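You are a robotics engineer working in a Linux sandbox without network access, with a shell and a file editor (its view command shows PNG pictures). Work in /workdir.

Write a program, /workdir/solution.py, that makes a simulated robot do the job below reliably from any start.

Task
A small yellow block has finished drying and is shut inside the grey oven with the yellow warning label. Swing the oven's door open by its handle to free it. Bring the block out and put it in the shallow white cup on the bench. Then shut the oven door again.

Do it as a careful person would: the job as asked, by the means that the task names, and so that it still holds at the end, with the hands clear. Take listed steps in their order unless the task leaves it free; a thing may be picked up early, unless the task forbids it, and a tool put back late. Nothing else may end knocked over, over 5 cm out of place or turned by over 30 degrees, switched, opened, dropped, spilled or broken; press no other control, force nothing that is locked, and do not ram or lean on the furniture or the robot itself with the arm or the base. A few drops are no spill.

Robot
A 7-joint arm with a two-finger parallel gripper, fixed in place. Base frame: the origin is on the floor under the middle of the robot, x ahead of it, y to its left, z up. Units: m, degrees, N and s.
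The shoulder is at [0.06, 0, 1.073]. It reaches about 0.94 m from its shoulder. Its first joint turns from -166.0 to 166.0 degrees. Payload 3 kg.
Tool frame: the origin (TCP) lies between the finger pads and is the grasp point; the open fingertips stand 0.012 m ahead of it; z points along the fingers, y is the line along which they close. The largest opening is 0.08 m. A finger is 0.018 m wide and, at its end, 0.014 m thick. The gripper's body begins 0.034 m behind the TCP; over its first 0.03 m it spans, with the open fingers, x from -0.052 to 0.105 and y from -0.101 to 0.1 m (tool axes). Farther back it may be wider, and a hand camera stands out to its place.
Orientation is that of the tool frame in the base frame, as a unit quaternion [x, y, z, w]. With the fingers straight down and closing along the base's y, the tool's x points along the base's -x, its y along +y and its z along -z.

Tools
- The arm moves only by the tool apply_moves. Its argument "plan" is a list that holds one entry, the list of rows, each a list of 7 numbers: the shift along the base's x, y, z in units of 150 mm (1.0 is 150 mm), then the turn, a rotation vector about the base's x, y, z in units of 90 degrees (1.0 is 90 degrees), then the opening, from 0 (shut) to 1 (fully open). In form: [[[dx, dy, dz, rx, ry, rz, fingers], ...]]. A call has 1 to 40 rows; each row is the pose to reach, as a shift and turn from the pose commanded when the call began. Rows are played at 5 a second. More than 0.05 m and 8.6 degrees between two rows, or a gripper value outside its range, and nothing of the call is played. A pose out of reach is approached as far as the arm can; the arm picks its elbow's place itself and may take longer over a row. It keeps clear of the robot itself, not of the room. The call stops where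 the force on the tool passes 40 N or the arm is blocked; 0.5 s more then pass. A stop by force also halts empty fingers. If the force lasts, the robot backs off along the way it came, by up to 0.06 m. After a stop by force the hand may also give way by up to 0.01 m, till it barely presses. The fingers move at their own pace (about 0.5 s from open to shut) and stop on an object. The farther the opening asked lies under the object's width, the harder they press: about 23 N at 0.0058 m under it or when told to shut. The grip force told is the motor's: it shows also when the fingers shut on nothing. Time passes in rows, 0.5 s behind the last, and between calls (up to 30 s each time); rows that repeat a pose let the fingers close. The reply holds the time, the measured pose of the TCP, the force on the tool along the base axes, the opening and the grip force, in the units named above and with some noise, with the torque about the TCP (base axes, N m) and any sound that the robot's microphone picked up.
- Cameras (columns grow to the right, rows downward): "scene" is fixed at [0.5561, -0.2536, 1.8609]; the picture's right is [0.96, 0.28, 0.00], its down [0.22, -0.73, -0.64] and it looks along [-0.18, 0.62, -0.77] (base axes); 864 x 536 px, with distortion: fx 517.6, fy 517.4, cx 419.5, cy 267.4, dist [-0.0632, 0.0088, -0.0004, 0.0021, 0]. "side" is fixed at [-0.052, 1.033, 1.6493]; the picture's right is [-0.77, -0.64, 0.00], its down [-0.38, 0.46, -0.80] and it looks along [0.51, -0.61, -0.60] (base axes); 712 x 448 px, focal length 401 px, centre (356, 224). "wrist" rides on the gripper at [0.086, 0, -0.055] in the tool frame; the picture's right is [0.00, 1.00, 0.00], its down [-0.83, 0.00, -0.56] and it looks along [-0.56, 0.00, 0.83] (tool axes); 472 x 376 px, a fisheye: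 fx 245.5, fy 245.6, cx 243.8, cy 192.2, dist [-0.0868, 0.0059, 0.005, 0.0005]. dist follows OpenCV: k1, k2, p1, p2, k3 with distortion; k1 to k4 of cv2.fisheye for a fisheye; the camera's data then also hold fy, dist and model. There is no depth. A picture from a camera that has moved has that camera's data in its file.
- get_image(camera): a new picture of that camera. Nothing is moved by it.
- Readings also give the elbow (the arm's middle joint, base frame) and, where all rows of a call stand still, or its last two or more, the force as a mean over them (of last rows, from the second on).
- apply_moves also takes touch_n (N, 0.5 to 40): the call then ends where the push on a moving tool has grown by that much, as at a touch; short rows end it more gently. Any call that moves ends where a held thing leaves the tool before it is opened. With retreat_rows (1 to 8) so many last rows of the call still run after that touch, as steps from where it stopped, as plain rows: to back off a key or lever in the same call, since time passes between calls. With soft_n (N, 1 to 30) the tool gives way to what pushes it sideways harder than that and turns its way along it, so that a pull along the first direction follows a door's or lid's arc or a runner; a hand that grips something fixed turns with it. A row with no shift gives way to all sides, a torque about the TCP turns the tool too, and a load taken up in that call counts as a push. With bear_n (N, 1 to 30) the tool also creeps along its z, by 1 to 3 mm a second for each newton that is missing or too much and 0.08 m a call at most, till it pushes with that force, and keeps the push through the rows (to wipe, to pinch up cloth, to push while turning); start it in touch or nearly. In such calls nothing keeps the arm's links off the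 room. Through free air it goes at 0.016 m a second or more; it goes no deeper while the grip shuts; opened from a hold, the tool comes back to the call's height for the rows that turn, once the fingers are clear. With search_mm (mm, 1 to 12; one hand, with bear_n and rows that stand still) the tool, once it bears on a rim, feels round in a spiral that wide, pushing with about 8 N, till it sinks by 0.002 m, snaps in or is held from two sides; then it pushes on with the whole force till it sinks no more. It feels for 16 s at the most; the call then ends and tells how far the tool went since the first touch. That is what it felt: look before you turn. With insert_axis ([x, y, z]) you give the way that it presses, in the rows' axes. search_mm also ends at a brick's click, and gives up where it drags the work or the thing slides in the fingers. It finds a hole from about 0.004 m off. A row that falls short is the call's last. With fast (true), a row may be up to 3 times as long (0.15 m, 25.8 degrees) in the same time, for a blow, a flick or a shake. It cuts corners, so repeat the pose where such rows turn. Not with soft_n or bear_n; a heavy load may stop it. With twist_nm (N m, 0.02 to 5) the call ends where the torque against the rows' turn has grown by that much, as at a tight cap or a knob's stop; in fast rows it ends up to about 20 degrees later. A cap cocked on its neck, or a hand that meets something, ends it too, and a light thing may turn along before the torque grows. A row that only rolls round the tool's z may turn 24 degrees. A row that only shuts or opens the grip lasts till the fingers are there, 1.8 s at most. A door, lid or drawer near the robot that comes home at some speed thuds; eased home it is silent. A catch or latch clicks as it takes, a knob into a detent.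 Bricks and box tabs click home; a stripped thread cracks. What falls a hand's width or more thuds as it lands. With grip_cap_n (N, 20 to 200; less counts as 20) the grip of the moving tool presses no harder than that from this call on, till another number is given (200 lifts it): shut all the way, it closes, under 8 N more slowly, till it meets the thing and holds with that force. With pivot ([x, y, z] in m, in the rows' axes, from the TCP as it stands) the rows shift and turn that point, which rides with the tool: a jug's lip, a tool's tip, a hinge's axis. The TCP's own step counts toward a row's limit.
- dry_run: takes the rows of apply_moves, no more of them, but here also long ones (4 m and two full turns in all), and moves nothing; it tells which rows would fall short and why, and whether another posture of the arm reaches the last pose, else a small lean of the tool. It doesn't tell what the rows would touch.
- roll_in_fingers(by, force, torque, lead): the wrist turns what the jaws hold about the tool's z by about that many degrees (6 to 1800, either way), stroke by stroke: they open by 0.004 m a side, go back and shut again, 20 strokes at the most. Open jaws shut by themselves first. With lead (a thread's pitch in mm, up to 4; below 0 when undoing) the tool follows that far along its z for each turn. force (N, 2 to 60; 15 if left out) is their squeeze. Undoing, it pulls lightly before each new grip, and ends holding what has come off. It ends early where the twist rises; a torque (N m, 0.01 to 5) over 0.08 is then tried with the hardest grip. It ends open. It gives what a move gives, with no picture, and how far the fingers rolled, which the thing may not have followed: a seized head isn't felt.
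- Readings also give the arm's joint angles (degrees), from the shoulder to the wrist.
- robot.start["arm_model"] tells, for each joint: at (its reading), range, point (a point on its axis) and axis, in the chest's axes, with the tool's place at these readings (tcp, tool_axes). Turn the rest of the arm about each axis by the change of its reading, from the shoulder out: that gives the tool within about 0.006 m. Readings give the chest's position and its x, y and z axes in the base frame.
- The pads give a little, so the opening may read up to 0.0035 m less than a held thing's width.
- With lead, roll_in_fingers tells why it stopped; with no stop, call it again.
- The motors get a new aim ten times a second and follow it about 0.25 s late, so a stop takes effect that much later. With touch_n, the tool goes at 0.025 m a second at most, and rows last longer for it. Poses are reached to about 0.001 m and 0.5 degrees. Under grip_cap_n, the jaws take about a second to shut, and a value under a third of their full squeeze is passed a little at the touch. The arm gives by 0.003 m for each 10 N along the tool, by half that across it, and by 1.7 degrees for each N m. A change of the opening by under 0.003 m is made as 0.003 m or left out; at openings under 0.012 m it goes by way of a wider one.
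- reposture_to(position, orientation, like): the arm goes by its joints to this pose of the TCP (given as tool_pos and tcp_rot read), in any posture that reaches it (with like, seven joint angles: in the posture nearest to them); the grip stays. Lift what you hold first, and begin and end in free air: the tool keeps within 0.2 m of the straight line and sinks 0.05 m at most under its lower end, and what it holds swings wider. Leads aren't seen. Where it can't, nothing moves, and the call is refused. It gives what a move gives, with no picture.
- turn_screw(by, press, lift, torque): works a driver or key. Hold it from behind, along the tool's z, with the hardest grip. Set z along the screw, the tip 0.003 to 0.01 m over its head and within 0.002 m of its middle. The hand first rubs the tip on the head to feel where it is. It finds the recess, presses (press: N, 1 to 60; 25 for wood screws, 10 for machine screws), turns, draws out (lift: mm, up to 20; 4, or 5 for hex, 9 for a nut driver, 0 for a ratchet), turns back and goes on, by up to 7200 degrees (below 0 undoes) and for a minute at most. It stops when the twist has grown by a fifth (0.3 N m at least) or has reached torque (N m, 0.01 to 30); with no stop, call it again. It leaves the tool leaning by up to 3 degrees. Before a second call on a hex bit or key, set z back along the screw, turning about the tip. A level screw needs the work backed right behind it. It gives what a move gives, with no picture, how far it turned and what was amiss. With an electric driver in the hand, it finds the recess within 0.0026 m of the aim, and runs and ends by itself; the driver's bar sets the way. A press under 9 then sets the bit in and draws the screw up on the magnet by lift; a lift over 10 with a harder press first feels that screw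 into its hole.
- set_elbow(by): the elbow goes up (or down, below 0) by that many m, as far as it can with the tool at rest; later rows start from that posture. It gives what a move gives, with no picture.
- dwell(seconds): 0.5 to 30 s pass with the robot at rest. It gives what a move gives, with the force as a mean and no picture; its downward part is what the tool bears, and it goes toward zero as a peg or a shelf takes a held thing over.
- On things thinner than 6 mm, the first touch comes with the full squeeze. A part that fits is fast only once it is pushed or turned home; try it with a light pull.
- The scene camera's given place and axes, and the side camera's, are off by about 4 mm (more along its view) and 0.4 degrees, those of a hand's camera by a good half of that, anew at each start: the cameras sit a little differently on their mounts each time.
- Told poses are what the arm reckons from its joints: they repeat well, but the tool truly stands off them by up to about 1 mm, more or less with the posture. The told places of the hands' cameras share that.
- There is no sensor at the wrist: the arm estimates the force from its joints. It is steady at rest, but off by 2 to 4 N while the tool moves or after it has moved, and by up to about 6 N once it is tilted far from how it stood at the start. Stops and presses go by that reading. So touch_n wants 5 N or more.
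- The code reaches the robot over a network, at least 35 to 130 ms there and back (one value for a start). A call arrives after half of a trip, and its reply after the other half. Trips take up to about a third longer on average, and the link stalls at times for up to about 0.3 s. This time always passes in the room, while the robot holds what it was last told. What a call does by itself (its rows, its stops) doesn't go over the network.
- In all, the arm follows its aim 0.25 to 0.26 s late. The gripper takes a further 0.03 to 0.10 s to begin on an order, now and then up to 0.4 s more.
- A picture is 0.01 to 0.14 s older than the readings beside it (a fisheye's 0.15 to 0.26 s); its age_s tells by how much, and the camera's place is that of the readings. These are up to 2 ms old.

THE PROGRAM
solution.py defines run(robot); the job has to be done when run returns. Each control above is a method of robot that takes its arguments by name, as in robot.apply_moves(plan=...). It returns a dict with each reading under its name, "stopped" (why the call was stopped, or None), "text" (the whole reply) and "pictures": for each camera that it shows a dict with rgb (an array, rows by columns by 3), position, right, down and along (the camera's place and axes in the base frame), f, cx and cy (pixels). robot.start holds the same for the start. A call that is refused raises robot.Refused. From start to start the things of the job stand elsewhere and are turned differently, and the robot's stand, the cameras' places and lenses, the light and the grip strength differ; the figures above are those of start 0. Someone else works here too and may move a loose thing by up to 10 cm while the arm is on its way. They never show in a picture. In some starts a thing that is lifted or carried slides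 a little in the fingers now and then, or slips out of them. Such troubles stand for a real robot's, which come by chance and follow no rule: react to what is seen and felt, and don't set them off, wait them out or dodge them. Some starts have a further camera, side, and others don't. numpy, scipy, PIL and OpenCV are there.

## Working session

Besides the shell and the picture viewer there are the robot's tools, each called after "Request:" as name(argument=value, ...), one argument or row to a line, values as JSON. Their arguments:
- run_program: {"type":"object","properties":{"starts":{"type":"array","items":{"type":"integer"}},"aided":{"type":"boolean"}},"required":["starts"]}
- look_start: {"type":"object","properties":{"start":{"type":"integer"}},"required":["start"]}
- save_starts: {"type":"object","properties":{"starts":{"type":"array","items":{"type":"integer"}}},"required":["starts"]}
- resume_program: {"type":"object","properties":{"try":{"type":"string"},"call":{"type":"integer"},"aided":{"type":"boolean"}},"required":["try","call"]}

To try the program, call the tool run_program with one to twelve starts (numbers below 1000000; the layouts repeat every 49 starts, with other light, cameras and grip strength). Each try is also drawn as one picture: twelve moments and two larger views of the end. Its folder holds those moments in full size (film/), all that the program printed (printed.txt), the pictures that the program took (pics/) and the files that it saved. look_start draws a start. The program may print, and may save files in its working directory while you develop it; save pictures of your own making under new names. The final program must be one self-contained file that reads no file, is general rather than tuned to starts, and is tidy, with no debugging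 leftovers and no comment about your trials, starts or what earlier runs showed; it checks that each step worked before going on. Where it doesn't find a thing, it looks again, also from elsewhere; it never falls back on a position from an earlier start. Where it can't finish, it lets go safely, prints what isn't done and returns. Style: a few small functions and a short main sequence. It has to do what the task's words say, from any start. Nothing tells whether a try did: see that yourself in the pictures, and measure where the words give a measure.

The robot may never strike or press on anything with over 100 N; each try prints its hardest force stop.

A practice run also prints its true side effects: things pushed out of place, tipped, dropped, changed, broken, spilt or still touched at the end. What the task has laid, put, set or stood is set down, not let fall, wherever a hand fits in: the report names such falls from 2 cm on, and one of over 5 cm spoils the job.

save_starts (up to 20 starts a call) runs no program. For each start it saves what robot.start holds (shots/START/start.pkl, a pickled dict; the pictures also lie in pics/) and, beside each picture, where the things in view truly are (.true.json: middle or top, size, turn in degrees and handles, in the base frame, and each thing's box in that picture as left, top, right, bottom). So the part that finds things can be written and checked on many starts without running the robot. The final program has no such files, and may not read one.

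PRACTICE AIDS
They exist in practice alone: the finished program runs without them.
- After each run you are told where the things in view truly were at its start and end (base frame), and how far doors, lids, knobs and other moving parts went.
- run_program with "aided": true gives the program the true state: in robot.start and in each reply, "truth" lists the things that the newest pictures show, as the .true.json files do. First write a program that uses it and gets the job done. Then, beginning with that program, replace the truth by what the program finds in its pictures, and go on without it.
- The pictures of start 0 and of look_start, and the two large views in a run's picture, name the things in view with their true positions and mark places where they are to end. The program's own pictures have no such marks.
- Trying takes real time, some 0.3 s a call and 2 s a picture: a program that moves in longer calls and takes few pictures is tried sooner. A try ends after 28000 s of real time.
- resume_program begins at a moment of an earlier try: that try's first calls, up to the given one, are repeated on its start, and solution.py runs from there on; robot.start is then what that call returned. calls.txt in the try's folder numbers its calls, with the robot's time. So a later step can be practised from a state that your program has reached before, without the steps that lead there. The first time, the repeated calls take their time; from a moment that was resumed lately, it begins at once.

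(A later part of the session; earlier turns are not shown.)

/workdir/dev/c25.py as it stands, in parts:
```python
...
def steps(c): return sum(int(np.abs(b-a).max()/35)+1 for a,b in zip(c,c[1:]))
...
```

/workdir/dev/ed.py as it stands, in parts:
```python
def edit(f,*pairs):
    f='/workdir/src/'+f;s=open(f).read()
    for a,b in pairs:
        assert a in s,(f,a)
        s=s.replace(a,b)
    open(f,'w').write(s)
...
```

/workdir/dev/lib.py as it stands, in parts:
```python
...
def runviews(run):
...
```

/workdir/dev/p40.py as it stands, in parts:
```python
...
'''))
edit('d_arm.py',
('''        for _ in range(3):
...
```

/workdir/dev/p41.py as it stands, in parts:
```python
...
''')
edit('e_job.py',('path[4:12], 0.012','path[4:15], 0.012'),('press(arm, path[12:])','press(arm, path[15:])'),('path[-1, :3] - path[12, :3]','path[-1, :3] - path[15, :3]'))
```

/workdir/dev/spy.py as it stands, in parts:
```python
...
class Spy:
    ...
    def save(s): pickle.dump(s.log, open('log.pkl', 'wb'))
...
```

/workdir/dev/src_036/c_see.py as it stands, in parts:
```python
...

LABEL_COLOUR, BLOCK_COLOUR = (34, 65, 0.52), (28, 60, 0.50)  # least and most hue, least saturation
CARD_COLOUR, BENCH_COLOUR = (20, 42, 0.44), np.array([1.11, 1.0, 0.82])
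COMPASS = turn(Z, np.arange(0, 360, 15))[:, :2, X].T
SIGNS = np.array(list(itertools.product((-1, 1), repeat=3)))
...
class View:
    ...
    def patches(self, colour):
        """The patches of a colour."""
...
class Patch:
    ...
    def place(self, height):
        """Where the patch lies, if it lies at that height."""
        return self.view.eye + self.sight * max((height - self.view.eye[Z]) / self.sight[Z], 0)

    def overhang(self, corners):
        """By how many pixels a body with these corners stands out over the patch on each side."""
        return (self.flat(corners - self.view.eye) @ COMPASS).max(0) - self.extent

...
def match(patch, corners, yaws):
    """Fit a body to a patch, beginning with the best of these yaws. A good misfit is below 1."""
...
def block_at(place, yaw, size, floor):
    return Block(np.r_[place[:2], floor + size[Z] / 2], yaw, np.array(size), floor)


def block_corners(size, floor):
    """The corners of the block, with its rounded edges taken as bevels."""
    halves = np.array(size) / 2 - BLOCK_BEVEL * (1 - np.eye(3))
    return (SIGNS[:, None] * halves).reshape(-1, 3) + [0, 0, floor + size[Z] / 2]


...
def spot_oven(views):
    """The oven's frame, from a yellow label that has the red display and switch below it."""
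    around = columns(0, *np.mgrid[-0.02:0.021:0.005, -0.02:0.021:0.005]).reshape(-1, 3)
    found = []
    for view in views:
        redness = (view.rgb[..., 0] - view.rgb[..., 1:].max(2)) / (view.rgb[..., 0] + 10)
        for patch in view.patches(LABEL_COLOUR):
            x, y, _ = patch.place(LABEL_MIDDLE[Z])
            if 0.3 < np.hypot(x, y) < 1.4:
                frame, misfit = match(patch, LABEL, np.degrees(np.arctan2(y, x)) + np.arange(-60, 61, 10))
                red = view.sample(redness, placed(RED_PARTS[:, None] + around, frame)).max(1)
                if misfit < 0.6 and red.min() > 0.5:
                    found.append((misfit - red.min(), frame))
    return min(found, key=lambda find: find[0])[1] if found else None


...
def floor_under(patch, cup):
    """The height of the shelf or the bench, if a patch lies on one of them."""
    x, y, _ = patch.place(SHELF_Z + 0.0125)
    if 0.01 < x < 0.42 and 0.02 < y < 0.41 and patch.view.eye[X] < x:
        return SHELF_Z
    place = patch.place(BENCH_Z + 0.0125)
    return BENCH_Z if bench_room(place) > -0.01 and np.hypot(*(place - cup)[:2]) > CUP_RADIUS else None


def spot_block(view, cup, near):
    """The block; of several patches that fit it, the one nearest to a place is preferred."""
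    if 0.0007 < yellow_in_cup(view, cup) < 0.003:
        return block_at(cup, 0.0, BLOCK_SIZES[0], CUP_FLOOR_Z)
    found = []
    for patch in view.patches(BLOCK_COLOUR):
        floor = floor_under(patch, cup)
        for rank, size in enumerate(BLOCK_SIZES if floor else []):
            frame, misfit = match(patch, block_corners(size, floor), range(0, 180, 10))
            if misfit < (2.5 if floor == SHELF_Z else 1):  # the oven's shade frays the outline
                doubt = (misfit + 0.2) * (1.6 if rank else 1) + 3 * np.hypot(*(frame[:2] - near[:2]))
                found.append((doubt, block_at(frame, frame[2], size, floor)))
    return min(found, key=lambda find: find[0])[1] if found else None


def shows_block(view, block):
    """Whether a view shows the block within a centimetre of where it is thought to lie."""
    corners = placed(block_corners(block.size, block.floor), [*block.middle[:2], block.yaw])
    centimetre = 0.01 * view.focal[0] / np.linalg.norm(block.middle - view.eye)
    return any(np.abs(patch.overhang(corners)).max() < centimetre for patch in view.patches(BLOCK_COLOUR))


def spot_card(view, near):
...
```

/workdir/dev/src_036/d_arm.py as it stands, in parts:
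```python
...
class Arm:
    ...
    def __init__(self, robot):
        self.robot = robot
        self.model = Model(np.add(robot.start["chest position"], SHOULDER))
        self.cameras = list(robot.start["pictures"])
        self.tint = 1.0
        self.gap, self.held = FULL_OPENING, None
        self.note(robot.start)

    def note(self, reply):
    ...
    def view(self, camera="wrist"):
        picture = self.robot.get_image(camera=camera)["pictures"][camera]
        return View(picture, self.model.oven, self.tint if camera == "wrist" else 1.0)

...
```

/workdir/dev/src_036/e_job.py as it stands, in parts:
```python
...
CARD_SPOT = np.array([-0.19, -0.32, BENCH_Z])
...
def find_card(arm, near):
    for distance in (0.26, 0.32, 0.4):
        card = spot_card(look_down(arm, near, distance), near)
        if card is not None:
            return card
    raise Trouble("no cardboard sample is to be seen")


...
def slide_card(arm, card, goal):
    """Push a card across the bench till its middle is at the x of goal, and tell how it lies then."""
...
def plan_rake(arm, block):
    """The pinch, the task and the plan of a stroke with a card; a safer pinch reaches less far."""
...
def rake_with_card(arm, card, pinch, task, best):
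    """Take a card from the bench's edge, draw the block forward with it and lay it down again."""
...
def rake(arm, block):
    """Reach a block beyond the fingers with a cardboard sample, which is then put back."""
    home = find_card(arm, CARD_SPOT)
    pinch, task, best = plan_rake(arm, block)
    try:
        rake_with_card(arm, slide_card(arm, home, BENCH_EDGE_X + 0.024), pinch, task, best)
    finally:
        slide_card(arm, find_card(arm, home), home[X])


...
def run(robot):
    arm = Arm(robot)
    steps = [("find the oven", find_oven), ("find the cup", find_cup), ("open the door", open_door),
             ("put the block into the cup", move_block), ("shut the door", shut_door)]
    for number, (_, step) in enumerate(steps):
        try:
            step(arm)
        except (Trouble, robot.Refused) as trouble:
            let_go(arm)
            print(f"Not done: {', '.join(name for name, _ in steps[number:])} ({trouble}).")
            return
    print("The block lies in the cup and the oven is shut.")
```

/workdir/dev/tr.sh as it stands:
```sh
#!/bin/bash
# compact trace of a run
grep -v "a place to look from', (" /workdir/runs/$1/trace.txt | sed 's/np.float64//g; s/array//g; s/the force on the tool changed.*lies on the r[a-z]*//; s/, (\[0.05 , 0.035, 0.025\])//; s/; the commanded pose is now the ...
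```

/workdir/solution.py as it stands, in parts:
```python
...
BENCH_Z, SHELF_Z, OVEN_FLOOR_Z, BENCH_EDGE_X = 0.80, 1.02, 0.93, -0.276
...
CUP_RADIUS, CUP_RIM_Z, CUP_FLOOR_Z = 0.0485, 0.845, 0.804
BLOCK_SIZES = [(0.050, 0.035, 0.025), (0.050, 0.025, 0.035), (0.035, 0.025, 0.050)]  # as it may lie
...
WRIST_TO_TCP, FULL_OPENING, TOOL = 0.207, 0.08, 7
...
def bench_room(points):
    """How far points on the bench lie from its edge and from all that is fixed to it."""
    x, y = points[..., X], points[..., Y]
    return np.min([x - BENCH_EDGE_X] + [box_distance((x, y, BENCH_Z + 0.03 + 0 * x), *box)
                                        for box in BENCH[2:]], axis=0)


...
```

```bash
cd /workdir; dev/tr.sh 036_start99 170 | head -60; echo; dev/tr.sh 036_start313 170 | head -80; cat runs/036_start313/printed.txt
```

```text
4 spot_door ((1.0), (([-0.001, -0.006, -0.769]), (0.06797780601892861)), 'believed 0.0') 0.1s
8 spot_door ((-1.2), (([-0.   , -0.008, -0.15 ]), (0.058050532809227055)), 'believed 0.0') 0.1s
8 find_oven [ 0.859 -0.058 -0.265] 4.8s
12 spot_cup [-0.056  0.506  0.845] 0.1s
12 plan ('swing the door', ((1.0), [105.0, 1.178, 49.5, 42.028, 46.639, 11.241, 9.651, -3.334], [67, 26, -50, 91, 16, 23, 5])) 3.2s
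29 pull_handle ('Fmax 7', 0.04) 5.2s
34 spot_door ((105.6), (([  0.001,  -0.004, 104.445]), (0.0592712979293973)), 'believed 105.0') 0.1s
40 spot_block (([0.196, 0.056, 1.032]), 96) 0.1s
44 spot_block (([0.196, 0.059, 1.032]), 96) 0.1s
44 plan ('draw the block forward', None) 4.1s
51 spot_card [-0.171 -0.323  0.385] 0.1s
51 plan ('draw the block forward', ((2.0), [-30.584, 81.916, 5.713, 0.004, 0.022, -0.053, 1.0, 0.078, 0.019], [24, 16, -1, 112, -107, 58, -38])) 6.0s
51 plan ('draw the block forward', ((1.7), [-31.159, 76.786, 5.814, 0.004, 0.026, -0.042, 1.0, 0.069, 0.019], [74, 26, -57, 112, -87, 38, -41])) 6.2s
51 plan ('draw the block forward', ((1.6), [-30.143, 73.273, 5.389, 0.004, 0.013, -0.051, 1.0, 0.06, 0.019], [80, 29, -65, 113, -80, 31, -45])) 6.6s
51 plan ('slide the card', ((3.3), [25.0, 0.38], [108, -50, -135, 98, -35, 27, -15])) 1.3s
  STOP 57 apply_moves 5 stopped in row 5:  [-0.5, -0.5, 0.5] 0.06
64 spot_card [-0.253 -0.322  0.238] 0.1s
64 slide_card ('Fmax 2', 0.08) 6.0s
64 plan ('take the card', ((0.8), [0.4], [-33, 50, -26, 121, 133, 96, -68])) 0.6s
  STOP 83 reposture_to None the held thing left the tool [-0.9, -0.8, -0.4] 0.0
83 stroke TROUBLE the arm was stopped on its way: the held thing left the tool
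  STOP 92 apply_moves 6 stopped in row 10:  [-1.7, -0.7, -1.3] 0.0
94 rake_with_card TROUBLE the arm was stopped on its way: the held thing left the tool
101 spot_card None 0.1s
105 spot_card None 0.0s
109 spot_card None 0.1s
118 spot_block (([0.193, 0.059, 1.032]), 96) 0.1s
118 plan ('draw the block forward', None) 3.5s
126 spot_card None 0.1s
130 spot_card None 0.0s
134 spot_card None 0.1s
141 spot_block (([0.196, 0.056, 1.032]), 96) 0.1s
147 spot_card None 0.1s
151 spot_card None 0.0s
155 spot_card None 0.1s
161 spot_block (([0.196, 0.058, 1.032]), 96) 0.1s
161 plan ('draw the block forward', None) 3.8s
168 spot_card None 0.1s
172 spot_card None 0.0s
176 spot_card None 0.1s
182 spot_block (([0.195, 0.058, 1.032]), 96) 0.1s
182 plan ('draw the block forward', None) 3.8s
189 spot_card None 0.0s
194 spot_card None 0.1s
198 spot_card None 0.0s
204 spot_block (([0.195, 0.058, 1.032]), 96) 0.1s
209 spot_card None 0.1s
213 spot_card None 0.0s
217 spot_card None 0.1s
224 spot_block (([0.196, 0.055, 1.032]), 96) 0.1s
224 plan ('draw the block forward', None) 3.5s
231 spot_card None 0.1s
235 spot_card None 0.0s
239 spot_card None 0.0s
244 spot_block (([0.196, 0.058, 1.032]), 96) 0.1s
244 plan ('draw the block forward', None) 3.4s
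251 spot_card None 0.1s
255 spot_card None 0.0s
259 spot_card None 0.1s
264 spot_block (([0.193, 0.058, 1.032]), 95) 0.1s

4 spot_door ((5.2), (([-0.01 , -0.008,  0.244]), (0.08735929938477036)), 'believed 0.0') 0.1s
8 spot_door ((0.0), (([-0.011, -0.013, -0.62 ]), (0.08443437569966551)), 'believed 0.0') 0.1s
8 find_oven [ 0.857 -0.06  -0.04 ] 4.7s
12 spot_cup [-0.12   0.47   0.845] 0.1s
12 plan ('swing the door', ((1.0), [105.0, 1.178, 48.564, 41.489, 46.621, 12.439, 10.014, -2.791], [64, 24, -47, 92, 15, 24, 4])) 3.6s
29 pull_handle ('Fmax 9', 0.04) 5.5s
34 spot_door ((106.0), (([  0.004,  -0.005, 103.816]), (0.09930867152904893)), 'believed 105.0') 0.1s
41 spot_block (([0.264, 0.158, 1.032]), 165) 0.1s
46 spot_block (([0.264, 0.159, 1.032]), 165) 0.1s
46 plan ('draw the block forward', None) 4.3s
54 spot_card [-0.173 -0.32  -0.128] 0.1s
54 plan ('draw the block forward', None) 6.1s
54 plan ('draw the block forward', ((11.3), [-8.92, 77.0, 2.012, 0.004, 0.334, 0.115, 0.808, 0.076, 0.018], [-47, 14, 63, 123, -137, 40, -37])) 4.8s
54 plan ('draw the block forward', ((6.8), [-6.178, 71.582, -16.716, 0.004, 0.184, 0.1, 0.969, 0.088, 0.018], [-36, 8, 47, 121, -135, 26, -64])) 5.2s
54 plan ('slide the card', ((2.7), [25.0, -0.407], [-85, 66, 65, 95, -65, 40, -2])) 1.4s
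  STOP 60 apply_moves 5 stopped in row 5:  [-1.6, 0.5, 1.1] 0.06
67 spot_card [-0.258 -0.321 -0.267] 0.0s
67 slide_card ('Fmax 3', 0.08) 5.8s
67 plan ('take the card', ((0.5), [-0.9], [-114, 65, 52, 128, 87, 44, 91])) 0.7s
91 stroke ('Fmax 6', 0.0032) 3.0s
  STOP 93 reposture_to None the held thing left the tool [-1.7, -0.3, 0.3] 0.0
95 rake_with_card TROUBLE the arm was stopped on its way: the held thing left the tool
102 spot_card None 0.1s
106 spot_card None 0.1s
110 spot_card None 0.0s
117 spot_block (([0.073, 0.173, 1.032]), 162) 0.1s
117 plan ('take the block', ((2.5), [-2.5, 0.372, 43.344, -0.347, 38.037, 1.663, 0.004], [59, 49, -64, 86, 34, 31, 14])) 1.5s
128 take_block ('Fmax 3', 0.0344) 2.0s
128 plan ('set the block down', ((1.9), [-0.124, 0.219, -28.207, -6.797, 0.001], [73, 53, -61, 111, 38, 20, 28])) 0.9s
  STOP 133 apply_moves 6 stopped in row 14:  [-1.0, 1.6, 2.8] 0.0344
135 put_block ('Fmax 3', 0.0384) 2.9s
140 spot_cup [-0.123  0.466  0.845] 0.0s
140 spot_block None 0.0s
144 spot_block None 0.0s
148 spot_block None 0.0s
152 spot_block (([0.45 , 2.528, 0.812]), -20) 0.1s
152 plan ('a place to look from', None) 0.4s
153 spot_cup [-0.125  0.466  0.845] 0.1s
153 spot_block (([0.471, 2.581, 0.812]), -20) 0.1s
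153 plan ('take the block', None) 1.4s
153 plan ('a place to look from', None) 0.4s
154 spot_cup [-0.125  0.466  0.845] 0.1s
154 spot_block (([0.466, 2.592, 0.812]), -18) 0.1s
154 plan ('take the block', None) 1.6s
154 plan ('a place to look from', None) 0.4s
155 spot_cup [-0.125  0.466  0.845] 0.1s
155 spot_block (([0.462, 2.574, 0.812]), -5) 0.1s
155 plan ('take the block', None) 1.6s
155 plan ('a place to look from', None) 0.4s
156 spot_cup [-0.125  0.466  0.845] 0.0s
156 spot_block (([0.469, 2.586, 0.812]), -20) 0.1s
156 plan ('take the block', None) 1.5s
156 plan ('a place to look from', None) 0.4s
157 spot_cup [-0.125  0.466  0.845] 0.0s
157 spot_block (([0.469, 2.592, 0.812]), -19) 0.1s
157 plan ('take the block', None) 1.4s
157 plan ('a place to look from', None) 0.3s
158 spot_cup [-0.125  0.466  0.845] 0.1s
158 spot_block (([0.464, 2.578, 0.812]), -96) 0.1s
158 plan ('take the block', None) 1.8s
158 plan ('a place to look from', None) 0.4s
159 spot_cup [-0.125  0.466  0.845] 0.0s
159 spot_block (([0.472, 2.593, 0.812]), -18) 0.1s
159 plan ('take the block', None) 1.6s
159 plan ('a place to look from', None) 0.4s
160 spot_cup [-0.125  0.466  0.845] 0.0s
160 spot_block (([0.47 , 2.593, 0.812]), -19) 0.1s
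160 plan ('take the block', None) 1.4s
cpu 101 calls 161
Trouble with the block: no cardboard sample is to be seen
Trouble with the block: the block lies out of reach
Trouble with the block: the block lies out of reach
Trouble with the block: the block lies out of reach
Trouble with the block: the block lies out of reach
Trouble with the block: the block lies out of reach
Trouble with the block: the block lies out of reach
Trouble with the block: the block lies out of reach
Trouble with the block: the block lies out of reach
Not done: put the block into the cup, shut the door (the block has not been seen in the cup).
```

View /workdir/runs/036_start313/film.png

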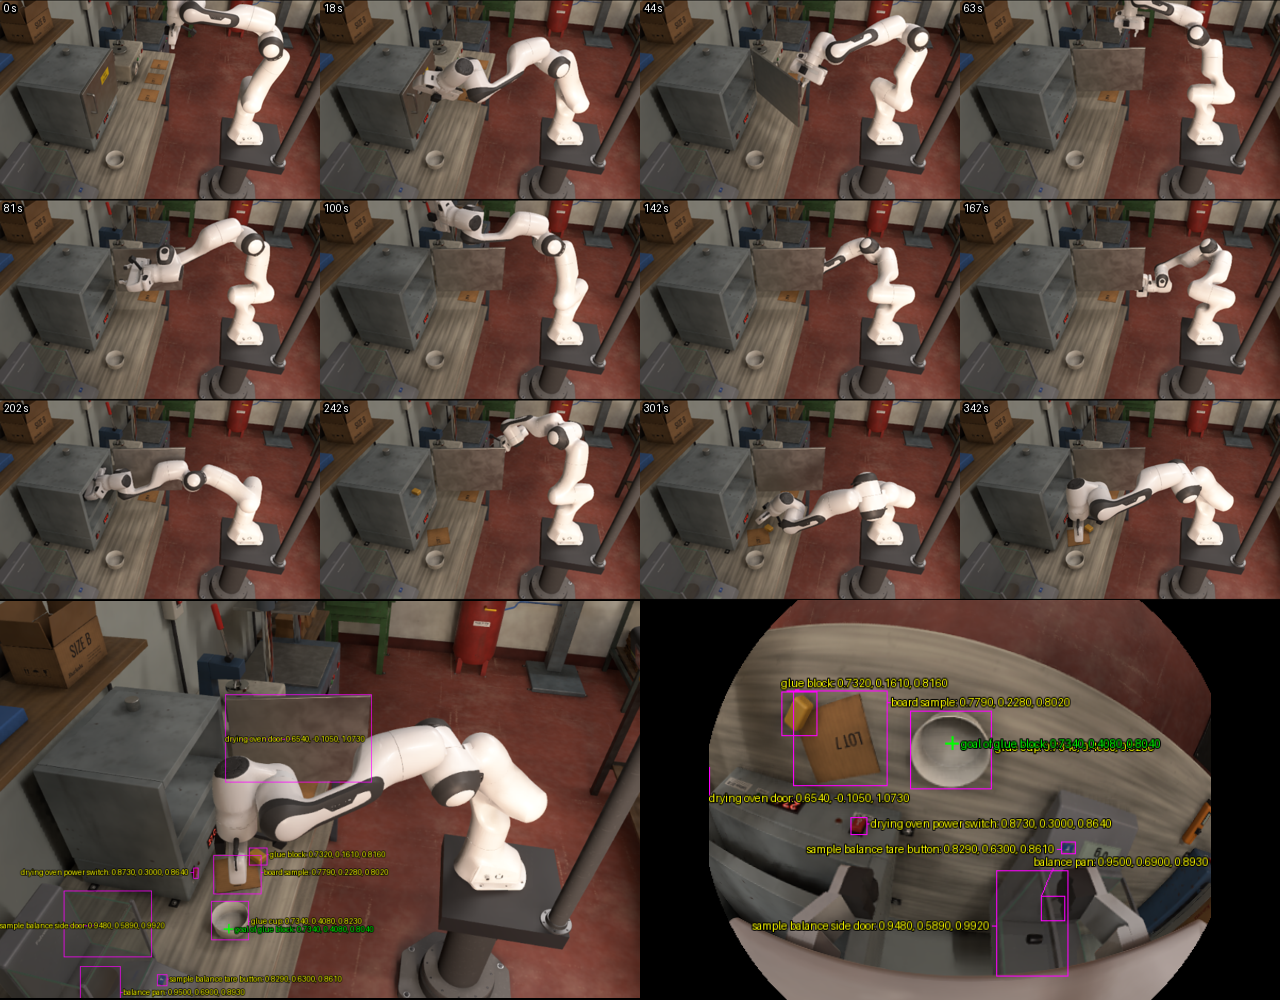

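```bash
cd /workdir/dev; cat c24.py; PYTHONPATH=. python c24.py 2>&1 | tail -70
```

```text
import pickle,sys,glob
# how long things are held, per carry
for run in sorted(glob.glob('/workdir/runs/02[0-9]_*')+glob.glob('/workdir/runs/03[0-9]_*')):
    if len(sys.argv)>1 and not any(a in run for a in sys.argv[1:]): continue
    try: L=pickle.load(open(run+'/log.pkl','rb'))
    except Exception: continue
    out=[];t0=None
    for i,(n,k,o,_) in enumerate(L):
        if 'gripper_width' not in o: continue
        w=o['gripper_width'];g=k['plan'][0][-1][6] if n=='apply_moves' else None
        if t0 is None and g==0 and (0.002<w<0.005 or w>0.02): t0=o['time'];kind='card' if w<0.01 else 'block'
        elif t0 is not None:
            if 'left the tool' in str(o.get('stopped')): out.append(f'{kind} LOST@{o["time"]-t0:.0f}');t0=None
            elif g: out.append(f'{kind} {o["time"]-t0:.0f}');t0=None
    print(run.split('/')[-1],out)
026_start89 []
027_start83 []
028_start99 []
029_start103 ['card 63', 'card LOST@57']
029_start83 ['block 20', 'block 22']
029_start89 ['block 19', 'block 24']
029_start99 ['card LOST@46', 'block 22']
030_start103 ['card 54', 'block 21', 'block 20']
030_start60 ['card 49', 'block 21', 'block 21']
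030_start99 ['card 54', 'card 53', 'block 21', 'block 20', 'block LOST@3', 'block 21', 'block LOST@9', 'block 19', 'block 20', 'block 20', 'block 20', 'block 20', 'block LOST@4', 'block 18']
031_start107 ['block 19', 'block LOST@3', 'block LOST@3', 'block 20']
031_start132 ['block 19', 'block 23']
031_start138 ['block 20', 'block 22']
031_start148 ['card 59', 'block 20', 'block LOST@3', 'block 30']
031_start67 ['block 20', 'block 28']
031_start75 ['block 19', 'block 21']
031_start92 ['block 21', 'block 26']
031_start98 ['block 19', 'block 24']
032_start148 ['card 62', 'block 20', 'block 25']
032_start52 ['block 20', 'block 20']
032_start53 ['block 19', 'block 18']
032_start92 ['block 20', 'block 20']
033_start203 ['block 26', 'block 19']
033_start206 ['block 22', 'block 18']
033_start210 ['block 20', 'block 21']
033_start211 ['block LOST@4', 'block LOST@12']
033_start212 ['block 21', 'block 20']
033_start213 ['block 20', 'block 19']
033_start216 ['block LOST@11', 'block LOST@3', 'block 21']
033_start217 ['block LOST@14', 'block 19']
033_start218 ['block LOST@14', 'block 18']
033_start219 ['block 21', 'block 21']
033_start223 ['block 22', 'block LOST@2', 'block 19']
033_start224 ['block LOST@3', 'block LOST@3', 'block 18']
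034_start226 ['block LOST@11', 'block 20']
034_start227 ['block 19', 'block 18']
034_start229 ['block 35', 'block 20']
034_start231 ['block 20', 'block 21']
034_start232 ['block 26', 'block LOST@2', 'block 20']
034_start234 ['block 20', 'block 20']
034_start237 ['block 19', 'block LOST@4', 'block 21']
034_start238 ['block 28', 'block 21']
034_start240 ['block LOST@11', 'block 19']
034_start241 ['block LOST@14', 'block 20']
034_start242 ['block 21', 'block LOST@3', 'block 20']
034_start243 ['block 21', 'block 21']
035_start244 ['block 19', 'block 18']
035_start246 ['card 61', 'block 19', 'block 20']
035_start250 ['card 73', 'block 19', 'block 22']
035_start256 ['card 62', 'block 20', 'block 19']
035_start257 ['card 66', 'block LOST@3', 'block 19']
035_start258 ['block 20', 'block 21']
035_start264 ['card 64']
035_start269 ['block 19', 'block 20']
035_start270 ['card 77', 'block 21', 'block 19']
035_start274 ['card 66', 'block 22', 'block 20']
035_start277 ['card 61', 'block 19', 'block 19']
035_start282 ['card 64', 'block 20', 'block 18']
036_start103 ['card 68', 'block 19', 'block LOST@4', 'block 19']
036_start264 ['card 69', 'block LOST@8', 'block 19']
036_start299 ['card 70', 'block 21', 'block 19']
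036_start307 ['block LOST@11', 'block 18']
036_start313 ['card LOST@49', 'block 19']
036_start318 ['block 19', 'block 18']
036_start319 ['card 62', 'block 21', 'block 18']
036_start326 ['card 66', 'block 19', 'block 21']
036_start99 ['card LOST@25']
037_start1 []
038_start1 []
039_start1 []
```

```bash
cd /workdir; ls runs/036_start313/pics | tail -50 | tr '\n' ' '; cat dev/lib.py
```

```text
005_wrist.json 005_wrist.png 010_wrist.json 010_wrist.png 015_wrist.json 015_wrist.png 044_wrist.json 044_wrist.png 053_wrist.json 053_wrist.png 060_wrist.json 060_wrist.png 070_wrist.json 070_wrist.png 088_wrist.json 088_wrist.png 130_wrist.json 130_wrist.png 134_wrist.json 134_wrist.png 139_wrist.json 139_wrist.png 147_wrist.json 147_wrist.png 155_wrist.json 155_wrist.png 173_wrist.json 173_wrist.png 177_wrist.json 177_wrist.png 182_wrist.json 182_wrist.png 186_wrist.json 186_wrist.png 187_wrist.json 187_wrist.png 188_wrist.json 188_wrist.png 189_wrist.json 189_wrist.png 190_wrist.json 190_wrist.png 191_wrist.json 191_wrist.png 193_wrist.json 193_wrist.png 194_wrist.json 194_wrist.png 195_wrist.json 195_wrist.png import sys,time,pickle
from geo import load,frame
exec(''.join(open('/workdir/src/'+f).read() for f in ('a_model.py','b_plan.py','c_see.py')))
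np.set_printoptions(precision=3,suppress=True,linewidth=180)
def oven(s):
    o,R,a=frame(load(s)[1]['drying oven door']);return np.array([o[0],o[1],np.degrees(a)])
import glob,re,json
def runviews(run):
    from ov import rd
    t=open(f'/workdir/runs/{run}/trace.txt').read()
    ov=np.array(re.search(r'find_oven \[(.*?)\]',t).group(1).split(),float)
    L=pickle.load(open(f'/workdir/runs/{run}/log.pkl','rb'))
    ids=[i for i,l in enumerate(L) if l[0]=='get_image']
    fs=[f for f in sorted(glob.glob(f'/workdir/runs/{run}/pics/*.png'),key=lambda f:int(f.split('/')[-1].split('_')[0])) if '/000_' not in f]
    return ov,{i:(f,(lambda f=f:View(rd(f),ov))) for i,f in zip(ids,fs)}
```

```bash
cd /workdir/dev; cat > c40.py <<'E'
from lib import *
from PIL import Image
ov,V=runviews('036_start313')
f,v=V[140]; v=v(); print(f)
hsv=cv2.cvtColor(cv2.GaussianBlur(v.rgb,(0,0),.7),cv2.COLOR_RGB2HSV)
im=np.concatenate([v.rgb, np.repeat((np.clip((hsv[...,0]-20)*8,0,255)*(hsv[...,1]>.4))[...,None],3,2), np.repeat(hsv[...,1:2]*255,3,2)],1)
Image.fromarray(im.astype(np.uint8)).save('/workdir/pics/c40.png')
for col in [(28,60,.5),(33,60,.5),(36,60,.5),(38,60,.5),(33,60,.65),(28,60,.7)]:
    BLOCK_COLOUR=col
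    print(col,spot_block(v,np.array([-.123,.466,.845]),np.array([-.124,.219])))
E
PYTHONPATH=. python c40.py
```

```text
Traceback (most recent call last):
  File "/workdir/dev/c40.py", line 1, in <module>
    from lib import *
  File "/workdir/dev/lib.py", line 2, in <module>
    from geo import load,frame
  File "/workdir/dev/geo.py", line 1, in <module>
    import pickle,json,glob,numpy as np,cv2
ModuleNotFoundError: No module named 'cv2'
```

View /workdir/pics/c40.png

```text
The path /workdir/pics/c40.png does not exist. Please provide a valid path.
```

View /workdir/pics/c40.png

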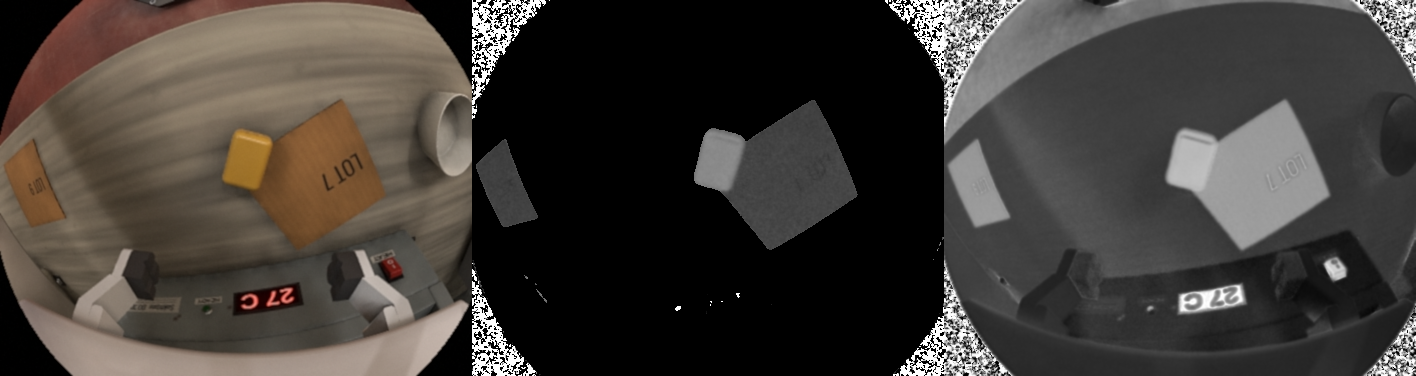

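```bash
cd /workdir/dev; sed -i 's/    BLOCK_COLOUR=col/    import lib; lib.BLOCK_COLOUR=col/' c40.py; python c40.py
```

```text
/workdir/runs/036_start313/pics/173_wrist.png
(28, 60, 0.5) None
(33, 60, 0.5) Block(middle=array([-0.127,  0.22 ,  0.812]), yaw=np.float64(151.690289311202), size=array([0.05 , 0.035, 0.025]), floor=0.8)
(36, 60, 0.5) Block(middle=array([-0.127,  0.219,  0.812]), yaw=np.float64(151.78945797612238), size=array([0.05 , 0.035, 0.025]), floor=0.8)
(38, 60, 0.5) None
(33, 60, 0.65) Block(middle=array([-0.125,  0.22 ,  0.812]), yaw=np.float64(150.50957913382788), size=array([0.05 , 0.035, 0.025]), floor=0.8)
(28, 60, 0.7) Block(middle=array([-0.124,  0.22 ,  0.812]), yaw=np.float64(148.07818606577047), size=array([0.05 , 0.035, 0.025]), floor=0.8)
```

```bash
cd /workdir/dev; cat > e41.py <<'E'
from ed import *
edit('c_see.py',
('''LABEL_COLOUR, BLOCK_COLOUR = (34, 65, 0.52), (28, 60, 0.50)  # least and most hue, least saturation
CARD_COLOUR, BENCH_COLOUR = (20, 42, 0.44), np.array([1.11, 1.0, 0.82])
''','''LABEL_COLOUR, CARD_COLOUR = (34, 65, 0.52), (20, 42, 0.44)  # least and most hue, least saturation
BLOCK_COLOUR, PURE_BLOCK_COLOUR = (28, 60, 0.50), (33, 60, 0.65)  # the second leaves cardboard out
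BENCH_COLOUR = np.array([1.11, 1.0, 0.82])
'''),
('''    place = patch.place(BENCH_Z + 0.0125)
    return BENCH_Z if bench_room(place) > -0.01 and np.hypot(*(place - cup)[:2]) > CUP_RADIUS else None
''','''    place = patch.place(BENCH_Z + 0.0125)
    return BENCH_Z if bench_room(place) > -0.01 and CUP_RADIUS < np.hypot(*(place - cup)[:2]) < 1 else None
'''),
('''    found = []
    for patch in view.patches(BLOCK_COLOUR):
        floor = floor_under(patch, cup)
        for rank, size in enumerate(BLOCK_SIZES if floor else []):
            frame, misfit = match(patch, block_corners(size, floor), range(0, 180, 10))
            if misfit < (2.5 if floor == SHELF_Z else 1):  # the oven's shade frays the outline
                doubt = (misfit + 0.2) * (1.6 if rank else 1) + 3 * np.hypot(*(frame[:2] - near[:2]))
                found.append((doubt, block_at(frame, frame[2], size, floor)))
    return min(found, key=lambda find: find[0])[1] if found else None
''','''    found = (list(block_fits(view.patches(BLOCK_COLOUR), cup, near))
             or list(block_fits(view.patches(PURE_BLOCK_COLOUR), cup, near)))
    return min(found, key=lambda find: find[0])[1] if found else None
'''),
('''def spot_block(view, cup, near):
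    """The block; of several patches that fit it, the one nearest to a place is preferred."""
''','''def block_fits(patches, cup, near):
    """The blocks that would fill the patches, each with a doubt that grows with its distance from a place."""
    for patch in patches:
        floor = floor_under(patch, cup)
        for rank, size in enumerate(BLOCK_SIZES if floor else []):
            frame, misfit = match(patch, block_corners(size, floor), range(0, 180, 10))
            if misfit < (2.5 if floor == SHELF_Z else 1):  # the oven's shade frays the outline
                doubt = (misfit + 0.2) * (1.6 if rank else 1) + 3 * np.hypot(*(frame[:2] - near[:2]))
                yield doubt, block_at(frame, frame[2], size, floor)


def spot_block(view, cup, near):
    """The block, in the cup, on the shelf or on the bench, or None."""
'''),
('''    return any(np.abs(patch.overhang(corners)).max() < centimetre for patch in view.patches(BLOCK_COLOUR))
''','''    return any(np.abs(patch.overhang(corners)).max() < centimetre
               for colour in (BLOCK_COLOUR, PURE_BLOCK_COLOUR) for patch in view.patches(colour))
'''))
edit('d_arm.py',
('''        self.gap, self.held = FULL_OPENING, None
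''','''        self.gap, self.held = FULL_OPENING, None
        self.borrowed = None  # where a card belongs, for as long as it is not there
'''))
edit('e_job.py',
('''    home = find_card(arm, CARD_SPOT)
    pinch, task, best = plan_rake(arm, block)
    try:
        rake_with_card(arm, slide_card(arm, home, BENCH_EDGE_X + 0.024), pinch, task, best)
    finally:
        slide_card(arm, find_card(arm, home), home[X])
''','''    card = find_card(arm, CARD_SPOT)
    pinch, task, best = plan_rake(arm, block)
    home = arm.borrowed = card if arm.borrowed is None else arm.borrowed
    try:
        rake_with_card(arm, slide_card(arm, card, BENCH_EDGE_X + 0.024), pinch, task, best)
    finally:
        card = slide_card(arm, find_card(arm, home), home[X])
        if (np.abs(card - home) < [0.02, 0.04, 25]).all():
            arm.borrowed = None
'''),
('''            print(f"Not done: {', '.join(name for name, _ in steps[number:])} ({trouble}).")
            return
    print("The block lies in the cup and the oven is shut.")''',
'''            print(f"Not done: {', '.join(name for name, _ in steps[number:])} ({trouble}).")
            break
    else:
        print("The block lies in the cup and the oven is shut.")
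    if arm.borrowed is not None:
        print("Not done: put the cardboard sample back in its place.")'''))
E
python e41.py; cd ..; tail -c 300 src/e_job.py | od -c | tail -3; cat src/*.py dev/spy2.py > solution.py; python -c "import ast;ast.parse(open('solution.py').read())"; cd dev; python - <<'E'
from lib import *
ov,V=runviews('036_start313')
for i in (140,144,148,152,153):
    print(i,spot_block(V[i][1](),np.array([-.123,.466,.845]),np.array([-.124,.219])))
E
```

```text
0000420   s   a   m   p   l   e       b   a   c   k       i   n       i
0000440   t   s       p   l   a   c   e   .   "   )  \n
0000454
140 Block(middle=array([-0.125,  0.22 ,  0.812]), yaw=np.float64(150.50957913382788), size=array([0.05 , 0.035, 0.025]), floor=0.8)
144 None
148 None
152 Block(middle=array([-0.128,  0.216,  0.812]), yaw=np.float64(149.47721390692243), size=array([0.05 , 0.035, 0.025]), floor=0.8)
153 Block(middle=array([-0.127,  0.217,  0.812]), yaw=np.float64(148.22401357040928), size=array([0.05 , 0.035, 0.025]), floor=0.8)
```

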